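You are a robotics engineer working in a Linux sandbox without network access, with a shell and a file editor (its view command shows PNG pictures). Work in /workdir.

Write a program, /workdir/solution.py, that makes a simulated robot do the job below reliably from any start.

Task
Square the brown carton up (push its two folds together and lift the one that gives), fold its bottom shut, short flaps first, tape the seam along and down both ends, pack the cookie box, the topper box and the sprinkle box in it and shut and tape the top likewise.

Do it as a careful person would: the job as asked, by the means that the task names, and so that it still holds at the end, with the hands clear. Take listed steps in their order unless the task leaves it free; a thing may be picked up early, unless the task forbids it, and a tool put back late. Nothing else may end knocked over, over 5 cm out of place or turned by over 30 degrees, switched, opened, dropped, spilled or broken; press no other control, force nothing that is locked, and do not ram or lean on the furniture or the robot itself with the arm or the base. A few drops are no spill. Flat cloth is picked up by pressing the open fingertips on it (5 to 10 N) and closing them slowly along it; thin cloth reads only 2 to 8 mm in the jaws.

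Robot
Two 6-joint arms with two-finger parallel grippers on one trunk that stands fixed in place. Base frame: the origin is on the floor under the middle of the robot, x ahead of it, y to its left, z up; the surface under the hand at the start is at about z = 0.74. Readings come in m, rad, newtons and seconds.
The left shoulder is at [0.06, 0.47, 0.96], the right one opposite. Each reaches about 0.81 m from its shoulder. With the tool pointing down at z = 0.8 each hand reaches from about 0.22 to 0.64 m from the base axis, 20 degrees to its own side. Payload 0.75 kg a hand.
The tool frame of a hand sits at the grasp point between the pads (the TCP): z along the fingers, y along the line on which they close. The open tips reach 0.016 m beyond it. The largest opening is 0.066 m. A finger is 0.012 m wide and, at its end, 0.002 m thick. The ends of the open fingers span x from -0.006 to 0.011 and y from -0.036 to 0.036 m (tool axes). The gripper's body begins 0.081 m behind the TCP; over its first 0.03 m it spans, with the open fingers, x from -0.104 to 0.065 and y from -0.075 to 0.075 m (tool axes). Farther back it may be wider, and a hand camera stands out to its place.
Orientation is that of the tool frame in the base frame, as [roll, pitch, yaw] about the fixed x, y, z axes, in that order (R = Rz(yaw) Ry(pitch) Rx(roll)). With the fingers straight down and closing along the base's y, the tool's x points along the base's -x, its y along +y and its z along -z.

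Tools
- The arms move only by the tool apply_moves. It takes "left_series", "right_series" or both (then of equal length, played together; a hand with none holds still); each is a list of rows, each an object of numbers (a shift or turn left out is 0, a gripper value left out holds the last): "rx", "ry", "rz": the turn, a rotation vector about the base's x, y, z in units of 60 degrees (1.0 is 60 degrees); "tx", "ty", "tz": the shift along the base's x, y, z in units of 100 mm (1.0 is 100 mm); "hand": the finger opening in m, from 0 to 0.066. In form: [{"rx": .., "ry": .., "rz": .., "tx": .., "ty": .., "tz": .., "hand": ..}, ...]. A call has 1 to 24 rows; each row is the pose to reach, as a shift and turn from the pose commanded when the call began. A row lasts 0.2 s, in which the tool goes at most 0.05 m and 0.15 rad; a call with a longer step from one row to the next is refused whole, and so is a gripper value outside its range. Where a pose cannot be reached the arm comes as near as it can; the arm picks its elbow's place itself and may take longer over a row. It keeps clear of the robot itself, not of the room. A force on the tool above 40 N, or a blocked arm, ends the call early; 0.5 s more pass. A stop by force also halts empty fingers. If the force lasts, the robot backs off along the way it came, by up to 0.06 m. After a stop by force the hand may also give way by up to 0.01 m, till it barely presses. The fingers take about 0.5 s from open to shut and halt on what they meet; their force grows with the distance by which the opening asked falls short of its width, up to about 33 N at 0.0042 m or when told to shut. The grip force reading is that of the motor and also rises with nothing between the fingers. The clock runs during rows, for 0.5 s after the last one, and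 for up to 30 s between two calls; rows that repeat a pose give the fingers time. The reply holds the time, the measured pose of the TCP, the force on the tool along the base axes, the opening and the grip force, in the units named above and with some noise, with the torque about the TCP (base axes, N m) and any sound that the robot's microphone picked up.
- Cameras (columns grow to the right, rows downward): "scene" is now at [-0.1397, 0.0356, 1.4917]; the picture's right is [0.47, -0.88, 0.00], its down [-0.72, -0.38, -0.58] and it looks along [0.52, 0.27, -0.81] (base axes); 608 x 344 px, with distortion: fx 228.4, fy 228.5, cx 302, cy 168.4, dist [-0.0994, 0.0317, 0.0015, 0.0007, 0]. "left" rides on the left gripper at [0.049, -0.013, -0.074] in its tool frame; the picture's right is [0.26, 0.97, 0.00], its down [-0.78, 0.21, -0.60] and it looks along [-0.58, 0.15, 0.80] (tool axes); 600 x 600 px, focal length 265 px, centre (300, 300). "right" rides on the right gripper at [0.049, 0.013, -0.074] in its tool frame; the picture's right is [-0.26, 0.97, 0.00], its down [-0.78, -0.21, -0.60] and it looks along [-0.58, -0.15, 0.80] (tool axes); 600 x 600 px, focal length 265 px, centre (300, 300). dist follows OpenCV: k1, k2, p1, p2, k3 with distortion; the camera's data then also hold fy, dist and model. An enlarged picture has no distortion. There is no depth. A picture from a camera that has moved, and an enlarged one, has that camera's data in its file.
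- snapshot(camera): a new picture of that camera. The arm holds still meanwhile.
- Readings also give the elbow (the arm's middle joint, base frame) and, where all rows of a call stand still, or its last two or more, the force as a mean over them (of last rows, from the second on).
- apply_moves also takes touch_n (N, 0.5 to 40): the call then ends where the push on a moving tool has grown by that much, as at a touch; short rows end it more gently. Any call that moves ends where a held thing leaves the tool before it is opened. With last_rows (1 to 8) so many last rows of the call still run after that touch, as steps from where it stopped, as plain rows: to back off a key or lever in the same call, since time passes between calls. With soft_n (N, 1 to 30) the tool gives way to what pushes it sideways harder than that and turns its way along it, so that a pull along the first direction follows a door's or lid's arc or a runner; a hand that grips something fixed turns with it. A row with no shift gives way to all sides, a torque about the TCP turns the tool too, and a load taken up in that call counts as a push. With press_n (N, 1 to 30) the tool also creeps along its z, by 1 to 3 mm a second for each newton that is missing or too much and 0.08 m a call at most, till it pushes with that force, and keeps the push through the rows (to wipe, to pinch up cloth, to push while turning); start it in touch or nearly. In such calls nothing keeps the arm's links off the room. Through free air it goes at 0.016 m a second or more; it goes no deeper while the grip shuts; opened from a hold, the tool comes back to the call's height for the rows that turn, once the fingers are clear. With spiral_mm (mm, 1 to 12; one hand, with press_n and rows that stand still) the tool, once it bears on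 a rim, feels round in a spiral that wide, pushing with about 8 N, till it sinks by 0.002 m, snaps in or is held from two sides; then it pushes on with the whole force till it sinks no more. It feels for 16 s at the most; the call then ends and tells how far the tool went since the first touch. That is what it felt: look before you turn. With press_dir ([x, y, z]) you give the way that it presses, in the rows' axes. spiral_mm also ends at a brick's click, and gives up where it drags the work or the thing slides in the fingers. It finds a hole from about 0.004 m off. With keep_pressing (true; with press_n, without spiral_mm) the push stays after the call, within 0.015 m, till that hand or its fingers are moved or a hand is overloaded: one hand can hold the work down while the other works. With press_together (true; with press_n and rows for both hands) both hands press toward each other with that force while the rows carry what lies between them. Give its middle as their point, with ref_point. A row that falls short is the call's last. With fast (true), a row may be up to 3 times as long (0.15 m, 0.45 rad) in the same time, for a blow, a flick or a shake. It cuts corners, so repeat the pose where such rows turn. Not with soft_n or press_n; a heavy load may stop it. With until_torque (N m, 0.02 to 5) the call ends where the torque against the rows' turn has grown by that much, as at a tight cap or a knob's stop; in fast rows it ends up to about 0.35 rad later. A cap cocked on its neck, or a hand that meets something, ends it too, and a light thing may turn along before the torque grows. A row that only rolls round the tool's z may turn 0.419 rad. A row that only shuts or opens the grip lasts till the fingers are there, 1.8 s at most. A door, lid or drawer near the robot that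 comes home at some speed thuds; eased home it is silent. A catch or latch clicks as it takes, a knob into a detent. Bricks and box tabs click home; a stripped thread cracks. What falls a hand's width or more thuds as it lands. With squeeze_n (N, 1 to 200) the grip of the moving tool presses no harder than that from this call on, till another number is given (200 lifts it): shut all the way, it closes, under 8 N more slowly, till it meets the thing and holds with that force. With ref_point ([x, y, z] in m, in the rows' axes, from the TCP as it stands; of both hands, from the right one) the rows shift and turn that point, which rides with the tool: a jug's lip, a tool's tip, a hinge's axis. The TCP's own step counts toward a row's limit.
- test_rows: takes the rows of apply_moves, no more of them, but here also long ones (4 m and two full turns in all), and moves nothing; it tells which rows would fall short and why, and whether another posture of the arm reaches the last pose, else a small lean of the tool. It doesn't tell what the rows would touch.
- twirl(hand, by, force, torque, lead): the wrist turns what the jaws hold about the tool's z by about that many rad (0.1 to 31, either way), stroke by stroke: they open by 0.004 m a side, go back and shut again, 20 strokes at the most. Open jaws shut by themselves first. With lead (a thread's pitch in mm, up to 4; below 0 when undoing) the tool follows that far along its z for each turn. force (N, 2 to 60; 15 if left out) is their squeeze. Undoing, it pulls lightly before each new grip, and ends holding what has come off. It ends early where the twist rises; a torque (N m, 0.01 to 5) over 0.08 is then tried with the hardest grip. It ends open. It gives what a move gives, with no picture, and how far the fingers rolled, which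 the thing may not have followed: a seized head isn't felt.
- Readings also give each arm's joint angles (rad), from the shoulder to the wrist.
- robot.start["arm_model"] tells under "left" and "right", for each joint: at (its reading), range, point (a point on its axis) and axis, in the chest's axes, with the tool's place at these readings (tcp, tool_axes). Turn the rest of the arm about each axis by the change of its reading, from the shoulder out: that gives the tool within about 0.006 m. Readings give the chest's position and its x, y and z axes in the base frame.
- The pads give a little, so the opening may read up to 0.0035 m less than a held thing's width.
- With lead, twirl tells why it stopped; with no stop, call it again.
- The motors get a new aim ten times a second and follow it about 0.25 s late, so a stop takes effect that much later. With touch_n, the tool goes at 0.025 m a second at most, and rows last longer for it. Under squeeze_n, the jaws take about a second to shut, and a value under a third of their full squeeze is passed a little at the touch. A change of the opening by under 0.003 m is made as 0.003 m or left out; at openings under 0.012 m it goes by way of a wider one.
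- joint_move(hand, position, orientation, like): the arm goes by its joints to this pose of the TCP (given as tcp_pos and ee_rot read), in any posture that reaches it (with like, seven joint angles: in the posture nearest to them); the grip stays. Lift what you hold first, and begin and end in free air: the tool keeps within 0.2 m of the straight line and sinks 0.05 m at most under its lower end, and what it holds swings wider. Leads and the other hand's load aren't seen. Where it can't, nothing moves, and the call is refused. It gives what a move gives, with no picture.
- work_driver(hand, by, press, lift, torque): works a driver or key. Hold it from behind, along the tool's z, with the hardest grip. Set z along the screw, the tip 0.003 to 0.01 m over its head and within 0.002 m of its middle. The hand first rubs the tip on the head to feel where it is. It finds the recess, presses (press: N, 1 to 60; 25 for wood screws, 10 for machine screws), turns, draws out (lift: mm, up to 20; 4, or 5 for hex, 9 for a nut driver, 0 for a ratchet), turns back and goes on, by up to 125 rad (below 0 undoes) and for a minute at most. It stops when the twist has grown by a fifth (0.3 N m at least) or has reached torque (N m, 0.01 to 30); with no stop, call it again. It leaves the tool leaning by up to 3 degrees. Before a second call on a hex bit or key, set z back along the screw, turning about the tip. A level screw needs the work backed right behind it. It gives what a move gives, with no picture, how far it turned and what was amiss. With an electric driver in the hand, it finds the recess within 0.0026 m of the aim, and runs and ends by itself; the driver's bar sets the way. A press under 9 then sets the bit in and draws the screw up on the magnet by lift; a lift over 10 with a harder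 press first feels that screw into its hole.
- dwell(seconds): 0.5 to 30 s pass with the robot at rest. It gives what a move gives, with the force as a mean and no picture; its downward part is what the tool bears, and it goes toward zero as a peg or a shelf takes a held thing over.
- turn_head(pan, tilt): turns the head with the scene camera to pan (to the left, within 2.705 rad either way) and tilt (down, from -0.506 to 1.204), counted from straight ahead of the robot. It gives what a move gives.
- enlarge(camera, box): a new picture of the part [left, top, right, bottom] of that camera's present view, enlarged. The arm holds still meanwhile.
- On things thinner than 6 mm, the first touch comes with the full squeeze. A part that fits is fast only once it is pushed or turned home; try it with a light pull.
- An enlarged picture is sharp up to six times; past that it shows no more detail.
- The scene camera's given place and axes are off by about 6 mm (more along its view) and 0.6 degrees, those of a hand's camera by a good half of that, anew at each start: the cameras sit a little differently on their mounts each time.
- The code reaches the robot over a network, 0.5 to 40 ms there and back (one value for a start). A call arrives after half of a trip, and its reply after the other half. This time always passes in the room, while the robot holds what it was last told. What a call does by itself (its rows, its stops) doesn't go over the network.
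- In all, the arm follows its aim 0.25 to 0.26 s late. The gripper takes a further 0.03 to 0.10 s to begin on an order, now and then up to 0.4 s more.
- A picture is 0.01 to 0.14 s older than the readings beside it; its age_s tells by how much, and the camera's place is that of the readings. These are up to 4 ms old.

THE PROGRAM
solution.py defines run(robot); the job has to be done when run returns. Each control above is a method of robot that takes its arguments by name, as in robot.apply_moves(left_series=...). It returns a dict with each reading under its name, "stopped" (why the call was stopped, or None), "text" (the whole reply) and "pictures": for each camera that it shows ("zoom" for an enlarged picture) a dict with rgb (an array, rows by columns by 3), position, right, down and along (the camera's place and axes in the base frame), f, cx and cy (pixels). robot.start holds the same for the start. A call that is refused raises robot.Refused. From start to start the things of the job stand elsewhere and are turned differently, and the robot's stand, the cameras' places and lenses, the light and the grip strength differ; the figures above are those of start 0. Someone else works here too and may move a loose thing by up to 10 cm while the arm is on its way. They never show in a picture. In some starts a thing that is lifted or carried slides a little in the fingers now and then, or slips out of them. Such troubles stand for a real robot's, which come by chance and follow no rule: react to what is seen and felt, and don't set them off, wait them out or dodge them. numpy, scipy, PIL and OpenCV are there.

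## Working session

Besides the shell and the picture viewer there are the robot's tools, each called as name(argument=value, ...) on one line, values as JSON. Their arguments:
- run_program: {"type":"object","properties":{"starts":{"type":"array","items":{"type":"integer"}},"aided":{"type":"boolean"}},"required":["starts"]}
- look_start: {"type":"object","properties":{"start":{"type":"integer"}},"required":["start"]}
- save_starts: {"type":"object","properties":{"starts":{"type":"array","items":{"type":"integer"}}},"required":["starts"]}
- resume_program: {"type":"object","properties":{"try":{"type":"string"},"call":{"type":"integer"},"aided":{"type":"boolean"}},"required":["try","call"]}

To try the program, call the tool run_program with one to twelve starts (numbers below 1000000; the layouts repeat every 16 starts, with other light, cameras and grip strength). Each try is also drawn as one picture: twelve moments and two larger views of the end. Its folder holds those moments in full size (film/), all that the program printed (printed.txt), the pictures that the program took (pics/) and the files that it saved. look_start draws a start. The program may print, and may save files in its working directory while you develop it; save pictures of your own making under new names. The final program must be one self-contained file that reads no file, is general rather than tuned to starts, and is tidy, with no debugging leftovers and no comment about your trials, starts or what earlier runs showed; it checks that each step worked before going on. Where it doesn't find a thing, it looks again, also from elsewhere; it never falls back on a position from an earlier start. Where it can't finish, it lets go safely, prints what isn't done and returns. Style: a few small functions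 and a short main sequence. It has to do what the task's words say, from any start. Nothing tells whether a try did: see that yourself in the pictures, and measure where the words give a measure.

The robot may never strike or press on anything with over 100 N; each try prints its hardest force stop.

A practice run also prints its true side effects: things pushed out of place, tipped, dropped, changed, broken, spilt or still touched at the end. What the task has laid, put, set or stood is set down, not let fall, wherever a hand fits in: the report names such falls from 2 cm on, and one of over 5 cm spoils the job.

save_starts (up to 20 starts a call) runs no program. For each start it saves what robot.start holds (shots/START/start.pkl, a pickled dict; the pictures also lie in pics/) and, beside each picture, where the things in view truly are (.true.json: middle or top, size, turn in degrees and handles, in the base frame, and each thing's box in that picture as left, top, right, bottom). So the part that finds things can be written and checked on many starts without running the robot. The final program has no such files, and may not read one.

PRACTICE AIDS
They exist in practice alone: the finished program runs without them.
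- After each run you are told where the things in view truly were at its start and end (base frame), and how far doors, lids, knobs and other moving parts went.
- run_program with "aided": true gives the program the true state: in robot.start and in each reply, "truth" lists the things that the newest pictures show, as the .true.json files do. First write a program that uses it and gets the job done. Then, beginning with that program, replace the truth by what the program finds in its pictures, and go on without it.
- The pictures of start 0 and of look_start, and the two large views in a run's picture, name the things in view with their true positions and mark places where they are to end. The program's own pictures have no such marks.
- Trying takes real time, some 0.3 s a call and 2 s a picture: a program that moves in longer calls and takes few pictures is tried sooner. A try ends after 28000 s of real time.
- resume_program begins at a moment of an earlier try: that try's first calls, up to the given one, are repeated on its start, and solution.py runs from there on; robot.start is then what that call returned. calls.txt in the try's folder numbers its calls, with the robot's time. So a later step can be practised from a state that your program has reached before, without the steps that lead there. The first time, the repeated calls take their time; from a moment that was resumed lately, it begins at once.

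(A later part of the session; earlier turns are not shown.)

run_program(starts=[40,43,45,39], aided=true)

```text
start 40: the program ran to its end; ended at 422 s after 218 calls; force stops 0; side effects: none; picture: runs/067_start40/film.png
truly, at the start (base frame, m): brown carton middle [0.423, 0.14, 0.742], turned -90.0 degrees; cookie box middle [0.437, 0.342, 0.759], turned 0.0 degrees; brown carton inside top [0.381, 0.14, 0.818], turned -90.0 degrees; topper box middle [0.613, 0.227, 0.757], turned -118.0 degrees; sprinkle box middle [0.621, -0.114, 0.758], turned -77.0 degrees; brown carton back bottom flap middle [0.337, -0.01, 0.751], turned to 0.0 degrees (shut 90.0, open 0.0); brown carton back wall middle [0.423, -0.01, 0.751], turned to 178.0 degrees (shut 90.0, open 0.0); brown carton left bottom flap middle [0.341, 0.175, 0.748], turned to 0.0 degrees (shut 90.0, open 0.0); brown carton back top flap middle [0.509, -0.01, 0.751], turned to 0.0 degrees (shut 90.0, open 0.0); brown carton left wall middle [0.423, 0.175, 0.748], turned to 2.0 degrees (shut 90.0, open 0.0); brown carton front bottom flap middle [0.337, 0.14, 0.742], turned to 0.0 degrees (shut 90.0, open 0.0); brown carton left top flap middle [0.505, 0.175, 0.748], turned to 0.0 degrees (shut 90.0, open 0.0); brown carton front top flap middle [0.509, 0.14, 0.742], turned to 0.0 degrees (shut 90.0, open 0.0); red tape gun middle [0.452, -0.321, 0.769], turned 10.0 degrees
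truly, at the end (base frame, m): cookie box middle [0.437, 0.342, 0.759], turned 0.0 degrees; brown carton inside top [0.381, 0.14, 0.818], turned -90.0 degrees; topper box middle [0.613, 0.227, 0.757], turned -118.0 degrees; sprinkle box middle [0.621, -0.114, 0.758], turned -77.0 degrees; small dropper bottle middle [0.358, -0.529, 0.773], turned -115.0 degrees; red tape gun middle [0.454, -0.323, 0.769], turned 9.0 degrees; small dropper bottle middle [0.398, -0.571, 0.773], turned -90.0 degrees; small dropper bottle middle [0.358, -0.613, 0.773], turned -65.0 degrees; brown carton left bottom flap middle [0.341, 0.175, 0.748], turned to 0.0 degrees (shut 90.0, open 0.0); small dropper bottle middle [0.398, -0.655, 0.773], turned -115.0 degrees; brown carton left wall middle [0.423, 0.175, 0.748], turned to 2.0 degrees (shut 90.0, open 0.0); brown carton front bottom flap middle [0.337, 0.14, 0.742], turned to 0.0 degrees (shut 90.0, open 0.0); small dropper bottle middle [0.358, -0.697, 0.773], turned -90.0 degrees; colour holder middle [0.468, -0.655, 0.753], turned -90.0 degrees; brown carton left top flap middle [0.505, 0.175, 0.748], turned to 0.0 degrees (shut 90.0, open 0.0); small dropper bottle middle [0.398, -0.739, 0.773], turned -65.0 degrees
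truly, parts that move: brown carton back bottom flap turns from 90 (shut) to 0 (open) degrees: 0 at the start, 0 to 0 on the way, 0 at the end; brown carton back wall turns from 90 (shut) to 0 (open) degrees: 178 at the start, 178 to 178 on the way, 178 at the end; brown carton left bottom flap turns from 90 (shut) to 0 (open) degrees: 0 at the start, 0 to 0 on the way, 0 at the end; brown carton back top flap turns from 90 (shut) to 0 (open) degrees: 0 at the start, 0 to 0 on the way, 0 at the end; brown carton left wall turns from 90 (shut) to 0 (open) degrees: 2 at the start, 2 to 2 on the way, 2 at the end; brown carton front bottom flap turns from 90 (shut) to 0 (open) degrees: 0 at the start, 0 to 0 on the way, 0 at the end; brown carton left top flap turns from 90 (shut) to 0 (open) degrees: 0 at the start, 0 to 0 on the way, 0 at the end; brown carton front top flap turns from 90 (shut) to 0 (open) degrees: 0 at the start, 0 to 0 on the way, 0 at the end
Trouble: the gun does not come to lie in its place
Trouble: the gun does not come to lie in its place
stop before end call 218 rt 1106

start 43: the program ran to its end; ended at 57 s after 31 calls; force stops 1, the hardest at 55 N; side effects: tape gun is still touched; picture: runs/067_start43/film.png
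truly, at the start (base frame, m): brown carton middle [0.423, 0.14, 0.742], turned -90.0 degrees; cookie box middle [0.619, 0.215, 0.759], turned -132.0 degrees; brown carton inside top [0.381, 0.14, 0.818], turned -90.0 degrees; topper box middle [0.625, 0.426, 0.757], turned 88.0 degrees; sprinkle box middle [0.505, -0.179, 0.758], turned 169.0 degrees; brown carton back bottom flap middle [0.337, -0.01, 0.751], turned to 0.0 degrees (shut 90.0, open 0.0); brown carton back wall middle [0.423, -0.01, 0.751], turned to 178.0 degrees (shut 90.0, open 0.0); brown carton back top flap middle [0.509, -0.01, 0.751], turned to 0.0 degrees (shut 90.0, open 0.0); brown carton left wall middle [0.423, 0.175, 0.748], turned to 2.0 degrees (shut 90.0, open 0.0); brown carton left bottom flap middle [0.341, 0.175, 0.748], turned to 0.0 degrees (shut 90.0, open 0.0); brown carton left top flap middle [0.505, 0.175, 0.748], turned to 0.0 degrees (shut 90.0, open 0.0); brown carton front bottom flap middle [0.337, 0.14, 0.742], turned to 0.0 degrees (shut 90.0, open 0.0); brown carton front top flap middle [0.509, 0.14, 0.742], turned to 0.0 degrees (shut 90.0, open 0.0); red tape gun middle [0.452, -0.321, 0.769], turned 10.0 degrees
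truly, at the end (base frame, m): cookie box middle [0.619, 0.215, 0.759], turned -132.0 degrees; brown carton inside top [0.381, 0.14, 0.818], turned -90.0 degrees; topper box middle [0.625, 0.426, 0.757], turned 88.0 degrees; sprinkle box middle [0.505, -0.179, 0.758], turned 169.0 degrees; red tape gun middle [0.461, -0.313, 0.773], turned 8.0 degrees; small dropper bottle middle [0.358, -0.529, 0.773], turned -115.0 degrees; small dropper bottle middle [0.398, -0.571, 0.773], turned -90.0 degrees; small dropper bottle middle [0.358, -0.613, 0.773], turned -65.0 degrees; small dropper bottle middle [0.398, -0.655, 0.773], turned -115.0 degrees; brown carton right bottom flap middle [0.341, -0.045, 0.744], turned to -0.0 degrees (shut 90.0, open 0.0); colour holder middle [0.468, -0.655, 0.753], turned -90.0 degrees; small dropper bottle middle [0.358, -0.697, 0.773], turned -90.0 degrees; brown carton back bottom flap middle [0.337, -0.01, 0.751], turned to 0.0 degrees (shut 90.0, open 0.0); brown carton right top flap middle [0.505, -0.045, 0.744], turned to -0.0 degrees (shut 90.0, open 0.0); brown carton back wall middle [0.423, -0.01, 0.751], turned to 178.0 degrees (shut 90.0, open 0.0); brown carton left bottom flap middle [0.341, 0.175, 0.748], turned to 0.0 degrees (shut 90.0, open 0.0)
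truly, parts that move: brown carton back bottom flap turns from 90 (shut) to 0 (open) degrees: 0 at the start, 0 to 0 on the way, 0 at the end; brown carton back wall turns from 90 (shut) to 0 (open) degrees: 178 at the start, 178 to 178 on the way, 178 at the end; brown carton back top flap turns from 90 (shut) to 0 (open) degrees: 0 at the start, 0 to 0 on the way, 0 at the end; brown carton left wall turns from 90 (shut) to 0 (open) degrees: 2 at the start, 2 to 2 on the way, 2 at the end; brown carton left bottom flap turns from 90 (shut) to 0 (open) degrees: 0 at the start, 0 to 0 on the way, 0 at the end; brown carton left top flap turns from 90 (shut) to 0 (open) degrees: 0 at the start, 0 to 0 on the way, 0 at the end; brown carton front bottom flap turns from 90 (shut) to 0 (open) degrees: 0 at the start, 0 to 0 on the way, 0 at the end; brown carton front top flap turns from 90 (shut) to 0 (open) degrees: 0 at the start, 0 to 0 on the way, 0 at the end
FAILED flip Trouble('stopped in row 7 (right hand): the force on the tool passed its limit at 55 N (the readin rt 146

start 45: the program ran to its end; ended at 56 s after 31 calls; force stops 1, the hardest at 49 N; side effects: tape gun is still touched; picture: runs/067_start45/film.png
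truly, at the start (base frame, m): brown carton middle [0.324, 0.243, 0.742], turned -80.0 degrees; cookie box middle [0.449, 0.414, 0.759], turned 170.0 degrees; brown carton inside top [0.282, 0.236, 0.818], turned -80.0 degrees; topper box middle [0.596, 0.278, 0.757], turned 12.0 degrees; sprinkle box middle [0.572, -0.066, 0.758], turned -8.0 degrees; brown carton back bottom flap middle [0.265, 0.08, 0.751], turned to 0.0 degrees (shut 90.0, open 0.0); brown carton back wall middle [0.35, 0.096, 0.751], turned to 178.0 degrees (shut 90.0, open 0.0); brown carton back top flap middle [0.435, 0.111, 0.751], turned to 0.0 degrees (shut 90.0, open 0.0); brown carton left wall middle [0.317, 0.278, 0.748], turned to 2.0 degrees (shut 90.0, open 0.0); brown carton front bottom flap middle [0.239, 0.228, 0.742], turned to 0.0 degrees (shut 90.0, open 0.0); brown carton left top flap middle [0.399, 0.292, 0.748], turned to 0.0 degrees (shut 90.0, open 0.0); brown carton left bottom flap middle [0.236, 0.263, 0.748], turned to 0.0 degrees (shut 90.0, open 0.0); red tape gun middle [0.412, -0.208, 0.769], turned 0.0 degrees; brown carton front top flap middle [0.409, 0.258, 0.742], turned to 0.0 degrees (shut 90.0, open 0.0)
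truly, at the end (base frame, m): brown carton middle [0.324, 0.243, 0.742], turned -80.0 degrees; cookie box middle [0.449, 0.414, 0.759], turned 170.0 degrees; brown carton inside top [0.282, 0.236, 0.818], turned -80.0 degrees; topper box middle [0.596, 0.278, 0.757], turned 12.0 degrees; sprinkle box middle [0.572, -0.066, 0.758], turned -8.0 degrees; red tape gun middle [0.421, -0.198, 0.773], turned 1.0 degrees; small dropper bottle middle [0.308, -0.429, 0.773], turned -115.0 degrees; small dropper bottle middle [0.348, -0.471, 0.773], turned -90.0 degrees; small dropper bottle middle [0.308, -0.513, 0.773], turned -65.0 degrees; brown carton back bottom flap middle [0.265, 0.08, 0.751], turned to 0.0 degrees (shut 90.0, open 0.0); brown carton left wall middle [0.317, 0.278, 0.748], turned to 2.0 degrees (shut 90.0, open 0.0); brown carton back wall middle [0.35, 0.096, 0.751], turned to 178.0 degrees (shut 90.0, open 0.0); brown carton left bottom flap middle [0.236, 0.263, 0.748], turned to 0.0 degrees (shut 90.0, open 0.0); brown carton left top flap middle [0.399, 0.292, 0.748], turned to 0.0 degrees (shut 90.0, open 0.0); small dropper bottle middle [0.348, -0.555, 0.773], turned -115.0 degrees; brown carton front bottom flap middle [0.239, 0.228, 0.742], turned to 0.0 degrees (shut 90.0, open 0.0)
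truly, parts that move: brown carton back bottom flap turns from 90 (shut) to 0 (open) degrees: 0 at the start, 0 to 0 on the way, 0 at the end; brown carton back wall turns from 90 (shut) to 0 (open) degrees: 178 at the start, 178 to 178 on the way, 178 at the end; brown carton back top flap turns from 90 (shut) to 0 (open) degrees: 0 at the start, 0 to 0 on the way, 0 at the end; brown carton left wall turns from 90 (shut) to 0 (open) degrees: 2 at the start, 2 to 2 on the way, 2 at the end; brown carton front bottom flap turns from 90 (shut) to 0 (open) degrees: 0 at the start, 0 to 0 on the way, 0 at the end; brown carton left top flap turns from 90 (shut) to 0 (open) degrees: 0 at the start, 0 to 0 on the way, 0 at the end; brown carton left bottom flap turns from 90 (shut) to 0 (open) degrees: 0 at the start, 0 to 0 on the way, 0 at the end; brown carton front top flap turns from 90 (shut) to 0 (open) degrees: 0 at the start, 0 to 0 on the way, 0 at the end
FAILED flip Trouble('stopped in row 7 (right hand): the force on the tool passed its limit at 49 N (the readin rt 133

start 39: the program ran to its end; ended at 493 s after 185 calls; force stops 0; side effects: none; picture: runs/067_start39/film.png
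truly, at the start (base frame, m): brown carton middle [0.419, 0.026, 0.742], turned -107.0 degrees; cookie box middle [0.391, 0.32, 0.759], turned -148.0 degrees; brown carton inside top [0.379, 0.038, 0.818], turned -107.0 degrees; topper box middle [0.512, 0.263, 0.757], turned 104.0 degrees; sprinkle box middle [0.634, -0.058, 0.758], turned -57.0 degrees; brown carton back wall middle [0.375, -0.118, 0.751], turned to 178.0 degrees (shut 90.0, open 0.0); brown carton back bottom flap middle [0.293, -0.092, 0.751], turned to 0.0 degrees (shut 90.0, open 0.0); brown carton back top flap middle [0.458, -0.143, 0.751], turned to 0.0 degrees (shut 90.0, open 0.0); brown carton front bottom flap middle [0.337, 0.051, 0.742], turned to 0.0 degrees (shut 90.0, open 0.0); brown carton left wall middle [0.43, 0.059, 0.748], turned to 2.0 degrees (shut 90.0, open 0.0); brown carton left bottom flap middle [0.351, 0.083, 0.748], turned to 0.0 degrees (shut 90.0, open 0.0); brown carton front top flap middle [0.502, 0.0, 0.742], turned to 0.0 degrees (shut 90.0, open 0.0); brown carton left top flap middle [0.508, 0.035, 0.748], turned to 0.0 degrees (shut 90.0, open 0.0); red tape gun middle [0.545, -0.271, 0.769], turned 27.0 degrees
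truly, at the end (base frame, m): cookie box middle [0.391, 0.32, 0.759], turned -148.0 degrees; brown carton inside top [0.412, 0.017, 0.819], turned -106.0 degrees; topper box middle [0.512, 0.263, 0.757], turned 104.0 degrees; sprinkle box middle [0.634, -0.058, 0.758], turned -57.0 degrees; small dropper bottle middle [0.358, -0.529, 0.773], turned -115.0 degrees; small dropper bottle middle [0.398, -0.571, 0.773], turned -90.0 degrees; small dropper bottle middle [0.358, -0.613, 0.773], turned -65.0 degrees; small dropper bottle middle [0.398, -0.655, 0.773], turned -115.0 degrees; brown carton right wall middle [0.402, -0.173, 0.744], turned to 2.0 degrees (shut 90.0, open 0.0); brown carton right bottom flap middle [0.323, -0.15, 0.744], turned to -0.0 degrees (shut 90.0, open 0.0); brown carton right top flap middle [0.482, -0.195, 0.744], turned to 0.0 degrees (shut 90.0, open 0.0); brown carton back wall middle [0.412, -0.139, 0.751], turned to 178.0 degrees (shut 90.0, open 0.0); red tape gun middle [0.545, -0.271, 0.769], turned 27.0 degrees; brown carton back bottom flap middle [0.329, -0.115, 0.751], turned to 0.4 degrees (shut 90.0, open 0.0); small dropper bottle middle [0.358, -0.697, 0.773], turned -90.0 degrees; colour holder middle [0.468, -0.655, 0.753], turned -90.0 degrees
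truly, parts that move: brown carton back wall turns from 90 (shut) to 0 (open) degrees: 178 at the start, 178 to 178 on the way, 178 at the end; brown carton back bottom flap turns from 90 (shut) to 0 (open) degrees: 0 at the start, 0 to 0.4 on the way, 0.4 at the end; brown carton back top flap turns from 90 (shut) to 0 (open) degrees: 0 at the start, 0 to 0 on the way, 0 at the end; brown carton front bottom flap turns from 90 (shut) to 0 (open) degrees: 0 at the start, 0 to 0.1 on the way, -0 at the end; brown carton left wall turns from 90 (shut) to 0 (open) degrees: 2 at the start, 2 to 2 on the way, 2 at the end; brown carton left bottom flap turns from 90 (shut) to 0 (open) degrees: 0 at the start, 0 to 0.6 on the way, 0.4 at the end; brown carton front top flap turns from 90 (shut) to 0 (open) degrees: 0 at the start, 0 to 0 on the way, 0 at the end; brown carton left top flap turns from 90 (shut) to 0 (open) degrees: 0 at the start, 0 to 0 on the way, 0 at the end
Trouble: the gun does not come to lie in its place
Trouble: the gun does not come to lie in its place
Trouble: the gun does not come to lie in its place
Trouble: the gun does not come to lie in its place
Trouble: the gun does not come to lie in its place
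FAILED tidy Trouble('x') ['tidy:10'] rt 1197
```

```bash
cd /workdir; ls; ls src dev; wc -l src/*.py; ls runs | tail -20
```

```text
dev
pics
runs
shots
solution.py
src
src_062
st
start0
v
dev:
__pycache__
build.py
chk.py
cs.py
dry.py
dry1.py
dry2.py
dry3.py
dry4.py
dry5.py
e1.py
e2.py
e3.py
e4.py
ed.py
id1.py
id2.py
id3.py
kin.py
lib.py
m
mont.py
ortho.py
ov1.py
p.sh
sol_drop.py
sol_main.py
sv.py
t1.py
t2.py
t3.py
t4.py
t5.py
t6.py
t7.py
t8.py
t9.py
tab.py
ty.py
v1.py
v10.py
v10b.py
v11.py
v2.py
v3.py
v4.py
v5.py
v6.py
v7.py
v8.py
v9.py
vt.py
w1.py
wrap.py

src:
a_core.py
b_things.py
c_see.py
d_steps.py
e_tape.py
f_top.py
g_main.py
  327 src/a_core.py
   22 src/b_things.py
  430 src/c_see.py
  407 src/d_steps.py
  301 src/e_tape.py
  201 src/f_top.py
   60 src/g_main.py
 1748 total
062_start35
062_start36
062_start37
062_start39
062_start43
063_start43
064_start43
065_start43
066_start22
066_start24
066_start29
066_start32
066_start39
066_start41
066_start43
066_start44
067_start39
067_start40
067_start43
067_start45
```

```bash
cd /workdir; cat src/a_core.py src/b_things.py
```

```text
"""Square up a flat carton, shut and tape its bottom, pack three boxes in it, shut and tape its top."""
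import re
from collections import namedtuple
from copy import copy
from itertools import chain, product

import cv2
import numpy as np
from scipy.optimize import least_squares
from scipy.spatial.transform import Rotation

X, Y, Z = np.eye(3)
SIDE = {'left': 1, 'right': -1}
TABLE = 0.74


class Trouble(Exception):
    """A step did not go as it should."""


# ---------------------------------------------------------------- geometry (m, degrees)

def vec(*values):
    return np.array(values, float)


def unit(v):
    return v / np.linalg.norm(v)


def sin(degrees):
    return np.sin(np.radians(degrees))


def cos(degrees):
    return np.cos(np.radians(degrees))


def heading(v):
    return np.degrees(np.arctan2(v[1], v[0]))


def wrap(degrees, period=360):
    return (degrees + period / 2) % period - period / 2


def turn(rotvec):
    return cv2.Rodrigues(np.asarray(rotvec, float))[0]


def rot(axis, degrees):
    return turn(axis * np.radians(degrees))


def rotvec(R):
    return Rotation.from_matrix(R).as_rotvec()


class Spot:
    """An upright frame: a centre and a turn about the vertical; for a thing, also the way that it lies there."""

    def __init__(self, centre, yaw, lie=0):
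        self.c, self.yaw, self.R, self.lie = np.array(centre, float), yaw, rot(Z, yaw), lie

    def at(self, x, y, z=0.0):
        return self.c + self.R @ vec(x, y, z)

    def toward(self, other, share):
        return Spot(self.c + share * (other.c - self.c), self.yaw + share * wrap(other.yaw - self.yaw))

    def near(self, other, distance, degrees):
        return np.linalg.norm((other.c - self.c)[:2]) < distance and abs(wrap(other.yaw - self.yaw)) < degrees


# ---------------------------------------------------------------- the arms

SHOULDER = {hand: vec(0.06, 0.47 * side, 0.96) for hand, side in SIDE.items()}
UPPER_ARM, FOREARM, WRIST, CRANK = 0.3059, 0.3, 0.1997, 0.1974
JOINT_RANGE = np.array([[-3.054, 3.054], [-1.815, 1.2217], [0.035, 3.107],
                        [-3.054, 3.054], [-1.8326, 2.199], [-3.054, 3.054]])
STIFFNESS = vec(90, 300, 250, 40, 70, 20)       # N m per rad
DOWN = np.diag([-1.0, 1.0, -1.0])
FINGERTIP = 0.016
OPEN = 0.066

# A tool pose to reach, with the finger opening and the force and torque that the tool is to exert there.
Way = namedtuple('Way', 'p R gap load', defaults=(None, np.zeros(6)))


def forward(hand, q):
    """Tool position, tool axes and Jacobian at the joint angles q."""
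    spin, upper = -SIDE[hand] * Z, UPPER_ARM * vec(np.sin(CRANK), 0, np.cos(CRANK))
    links = ((spin, 0 * Z), (Y, upper), (Y, FOREARM * Z), (spin, 0 * Z), (Y, 0 * Z), (spin, WRIST * Z))
    p, R, joints = SHOULDER[hand], np.eye(3), []
    for angle, (axis, link) in zip(q, links):
        joints.append((p, R @ axis))
        R = R @ turn(axis * angle)
        p = p + R @ link
    points, axes = map(np.array, zip(*joints))
    return p, R, np.hstack([np.cross(axes, p - points), axes]).T


def inverse(hand, p, R):
    """Joint angles for a tool pose: with the wrist bent down, and with it bent the other way."""
    s, wrist = -SIDE[hand], p - WRIST * R[:, 2] - SHOULDER[hand]
    d = min(np.linalg.norm(wrist), UPPER_ARM + FOREARM - 1e-4)
    waist, slope = np.arctan2(wrist[1], wrist[0]), np.arctan2(np.hypot(*wrist[:2]), wrist[2])
    upper = slope - np.arccos((UPPER_ARM ** 2 + d * d - FOREARM ** 2) / (2 * UPPER_ARM * d)) - CRANK
    fore = slope + np.arccos((FOREARM ** 2 + d * d - UPPER_ARM ** 2) / (2 * FOREARM * d))
    M = (turn(waist * Z) @ turn(fore * Y)).T @ R
    twist, bend, roll = np.arctan2(M[1, 2], M[0, 2]), np.arccos(np.clip(M[2, 2], -1, 1)), np.arctan2(M[2, 1], -M[2, 0])
    arm = [s * waist, upper, fore - upper]
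    return (vec(*arm, s * twist, bend, s * roll),
            vec(*arm, s * (twist - np.pi * np.sign(twist)), -bend, s * (roll - np.pi * np.sign(roll))))


def sag_and_friction(q):
    """How far each joint rests off its aim by the arm's weight, and how far it trails by friction."""
    fore = q[1] + q[2]
    tool = np.sin(fore) * np.cos(q[4]) + np.cos(fore) * np.sin(q[4]) * np.cos(q[3])
    sag = vec(0, 0.0162 * np.sin(q[1] + CRANK) + 0.0118 * np.sin(fore) + 0.002 * tool,
              0.0072 * np.sin(fore) + 0.0156 * tool, 0, 0, 0)
    return sag, vec(0.0037, 0, 0.0059, 0.0031, 0.0032, 0.009) + 0.63 * np.abs(sag)


def wrench(force, arm):
    return np.concatenate([force, np.cross(arm, force)])


def tip(point, R, gap=None, push=0 * Z):
    """The way that puts the fingertips on a point, pushing with a force."""
    reach = FINGERTIP * R[:, 2]
    return Way(point - reach, R, gap, wrench(push, reach))


def moved(way, shift, gap=None):
    """The same way shifted, without its load."""
    return Way(way.p + shift, way.R, way.gap if gap is None else gap)


def between(a, b, share):
    return Way(a.p + share * (b.p - a.p), turn(share * rotvec(b.R @ a.R.T)) @ a.R, b.gap,
               a.load + share * (b.load - a.load))


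def radius(hand, point):
    return np.linalg.norm((point - SHOULDER[hand])[:2])


def within_reach(hand, way):
    """The way, drawn towards the shoulder as far as it takes."""
    wrist = way.p - WRIST * way.R[:, 2] - SHOULDER[hand]
    room = np.sqrt(max(0.01, 0.575 ** 2 - wrist[2] ** 2))
    return moved(way, min(0, room / np.hypot(*wrist[:2]) - 1) * wrist * (1, 1, 0))


def outward(hand, point):
    """Tool axes that point down with the camera on the shoulder's side."""
    return rot(Z, heading(point - SHOULDER[hand])) @ DOWN


class Arm:
    """What one arm was told. Its aim leads the wanted pose by sag, friction and the load."""

    def __init__(self, hand, reading):
        self.hand, self.reading, self.offset = hand, reading, np.zeros(6)      # offset: true less read joint angles
        self.reset()

    def joints(self):
        return np.delete(self.reading[self.hand + '_joint angles'], 2)

    def as_read(self):
        R = Rotation.from_euler('xyz', self.reading[self.hand + '_ee_rot']).as_matrix()
        return Way(vec(*self.reading[self.hand + '_tcp_pos']), R)

    def pose(self):
        read = self.as_read()
        (p, R, _), (true_p, true_R, _) = (forward(self.hand, self.joints() + k * self.offset) for k in (0, 1))
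        return Way(read.p + true_p - p, true_R @ R.T @ read.R)

    def fingertip(self):
        now = self.pose()
        return now.p + FINGERTIP * now.R[:, 2]

    def gap(self):
        return self.reading[self.hand + '_grip_width']

    def lag(self):
        return self.want.p - self.pose().p

    def reset(self):
        self.want, self.aim = self.pose(), self.as_read()
        self.q, self.sense = self.joints() + self.offset, np.zeros(6)

    def lead(self, way, q=None):
        if q is None:
            q = min(inverse(self.hand, way.p, way.R), key=lambda other: np.abs(other - self.q).sum())
        self.sense, self.q = np.clip(self.sense + (q - self.q) / 0.003, -1, 1), q
        sag, friction = sag_and_friction(q)
        give = forward(self.hand, q)[2].T @ way.load / STIFFNESS
        return Way(*forward(self.hand, q - self.offset - sag + friction * self.sense + give)[:2])

    def rows(self, ways):
        """Rows for apply_moves through closely spaced ways."""
        start, rows, self.aims = self.aim, [], []
        for way in ways:
            goal = self.lead(way)
            shift, twist = goal.p - self.aim.p, rotvec(goal.R @ self.aim.R.T)
            self.aim = Way(self.aim.p + shift * min(1, 0.0495 / (np.linalg.norm(shift) + 1e-9)),
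                           turn(twist * min(1, 0.148 / (np.linalg.norm(twist) + 1e-9))) @ self.aim.R)
            self.aims.append(self.aim)
            values = [*(self.aim.p - start.p) * 10, *rotvec(self.aim.R @ start.R.T) / np.radians(60)]
            rows.append(dict(zip(('tx', 'ty', 'tz', 'rx', 'ry', 'rz'), map(float, values))))
            if way.gap is not None:
                rows[-1]['hand'] = float(way.gap)
        self.want = ways[-1]
        return rows

    def ended(self, row, way, short):
        """The rows ended early, at this way or short of it by a distance."""
        self.want, self.aim = way, self.aims[row - 1]
        self.aim = moved(self.aim, -short * unit(self.lag()))

    def learn(self):
        """After a move through free air, take most of the remaining error into the next aims."""
        now = self.pose()
        self.aim = Way(self.aim.p - 0.6 * self.lag(), turn(0.4 * rotvec(now.R @ self.want.R.T)) @ self.aim.R)


class Bench:
    """The robot and what it knows about the table."""

    def __init__(self, robot):
        self.robot, self.heard, self.tries = robot, '', 0
        self.at, self.mount = {}, {camera: np.zeros(6) for camera in ('scene', *SIDE)}
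        self.splay = 0              # how far the long top flaps stand outwards
        self.holding = False        # whether the left hand holds the flaps shut
        self.put_down = None        # how to put down what a hand carries
        self.arm = {hand: Arm(hand, robot.start) for hand in SIDE}

    def call(self, tool, **arguments):
        reply = getattr(self.robot, tool)(**arguments)
        if 'left_tcp_pos' in reply:
            self.heard += str(reply.get('heard') or '')
            for arm in self.arm.values():
                arm.reading = reply
        if reply['stopped']:
            for hand, arm in self.arm.items():
                if hand in (*re.findall('left|right', reply['stopped']), arguments.get('hand')) or hand + '_series' in arguments:
                    arm.reset()
            if 'left the tool' in reply['stopped']:
                self.put_down = None
            raise Trouble(reply['stopped'])
        return reply

    def play(self, steps, **options):
        """Play closely spaced ways for each hand named. A row that falls short ends a call, and the rest then follows."""
        while count := min(24, len(next(iter(steps.values())))):
            reply = self.call('apply_moves', **options,
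                              **{hand + '_series': self.arm[hand].rows(line[:count]) for hand, line in steps.items()})
            short = {key.split()[0]: re.findall(r'row (\d+): .*?short by ([0-9.]+) m', str(text))[-1]
                     for key, text in reply.items() if 'out of reach' in key and 'short by' in str(text)}
            if short:
                count = max(int(row) for row, _ in short.values())
                for hand, line in steps.items():
                    self.arm[hand].ended(count, line[count - 1], float(short.get(hand, (0, 0))[1]))
                if max(float(distance) for _, distance in short.values()) > 0.015:
                    for hand in short:
                        self.arm[hand].want = self.arm[hand].pose()
                    raise Trouble('a hand does not reach its place')
            steps = {hand: line[count:] for hand, line in steps.items()}

    def move(self, ways, speed=0.2, hold=0, touching=False):
        """Play one list of ways for each hand named, in step with one another."""
        steps = {hand: [self.arm[hand].want] for hand in ways}
        for goals in zip(*ways.values()):
            legs = [(steps[hand][-1], goal) for hand, goal in zip(ways, goals)]
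            count = max(max(np.linalg.norm(b.p - a.p) / (0.2 * speed), np.linalg.norm(rotvec(b.R @ a.R.T)) / 0.125,
                            np.linalg.norm((b.load - a.load)[:3]) / 4) for a, b in legs)
            count = max(1, int(np.ceil(count - 1e-6)))
            for hand, (a, b) in zip(ways, legs):
                steps[hand] += [between(a, b, (k + 1) / count) for k in range(count)]
        self.heard = ''
        self.play({hand: line[1:] + line[-1:] * hold for hand, line in steps.items()})
        if not touching:
            for hand in ways:
                self.arm[hand].learn()

    def go(self, hand, *ways, **how):
        self.move({hand: ways}, **how)

    def expect_near(self, distance, trouble, *hands):
        if any(np.linalg.norm(self.arm[hand].lag()) > distance for hand in hands or SIDE):
            raise Trouble(trouble)

    def both(self, ways_of, **how):
        self.move({hand: ways_of(hand) for hand in SIDE}, **how)

    def braced(self, hand, *ways, share=1.0, **how):
        """Move one hand while the other, where it is, takes up a share of the level part of the push."""
        other = min(SIDE, key=hand.__eq__)
        still = self.arm[other].want
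        self.move({hand: ways, other: [still._replace(load=vec(*-share * way.load[:2], *still.load[2:])) for way in ways]},
                  touching=True, **how)

    def grip(self, hand, gap, squeeze=200):
        self.play({hand: [self.arm[hand].want._replace(gap=gap)] * 3}, squeeze_n=squeeze)

    def jump(self, hand, way, wrist_up=False):
        """Go by the joints, which may change the way that the wrist is bent."""
        q, arm = inverse(hand, way.p, way.R)[wrist_up], self.arm[hand]
        aim = copy(arm).lead(way, q)
        self.call('joint_move', hand=hand, position=aim.p.tolist(), like=np.insert(q, 2, 0).tolist(),
                  orientation=Rotation.from_matrix(aim.R).as_euler('xyz').tolist())
        arm.want, arm.aim = way, arm.lead(way, q)

    def lift(self, height, hand):
        self.go(hand, within_reach(hand, moved(self.arm[hand].want, height * Z)))

    def park(self, *hands):
        """Take hands that are clear of the work out of the scene camera's view."""
        ways = {hand: [Way(vec(0.3, 0.4 * SIDE[hand], 1.04), DOWN)] for hand in hands or SIDE}
        for hand in list(ways):
            if self.arm[hand].q[4] < 0 or abs(self.arm[hand].q[3]) > 1.7:
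                self.jump(hand, *ways.pop(hand))
        if ways:
            self.move(ways)


# ---------------------------------------------------------------- the things

# The carton's frame has its origin in the middle of the walls and x along the seam, away from the robot.
HALF_LENGTH, HALF_WIDTH, FLAP = 0.1115, 0.0765, 0.076
END, LID = 0.1133, 0.05                         # outer face of an end wall, and of the shut flaps
SHORT_HINGE, LONG_HINGE = 0.0445, 0.048
ON_BOTTOM, ON_FLAPS, ON_SIDE, ON_END = TABLE + vec(LID, 0.124, 0.0785, END)
FLAT_HALF = vec(0.124, 0.185)                   # flat: x towards the top flaps, the folds at either end of y
FLAT_TOP = 0.0115
BOXES = {'cookie box': vec(0.115, 0.056, 0.038), 'topper box': vec(0.095, 0.05, 0.034),
         'sprinkle box': vec(0.075, 0.046, 0.036)}

# The gun's frame, as it lies on its side: x from the handle to the nose.
GUN_OUTLINE = ((-0.033, 0), (0.125, 0.065)), ((0.12, -0.035), (0.04, 0.035))      # two rectangles: middle, half sizes
GUN_HEIGHT, HANDLE_END = 0.029, vec(-0.125, -0.017, 0)
ON_ITS_SIDE, UPSIDE_DOWN, ON_ITS_EDGE = range(3)
ROLLER, ROLLER_RADIUS = vec(0.1415, -0.0505, 0), 0.012
ROLL, ROLL_RADIUS = vec(0.033, 0.009, 0), 0.0535
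GUN_GRIP = Way(vec(-0.04, -0.017, -0.009), DOWN @ rot(Z, 180))
GUN_WEIGHT, GUN_MIDDLE = 2.8, vec(0.04, -0.005, 0)
```

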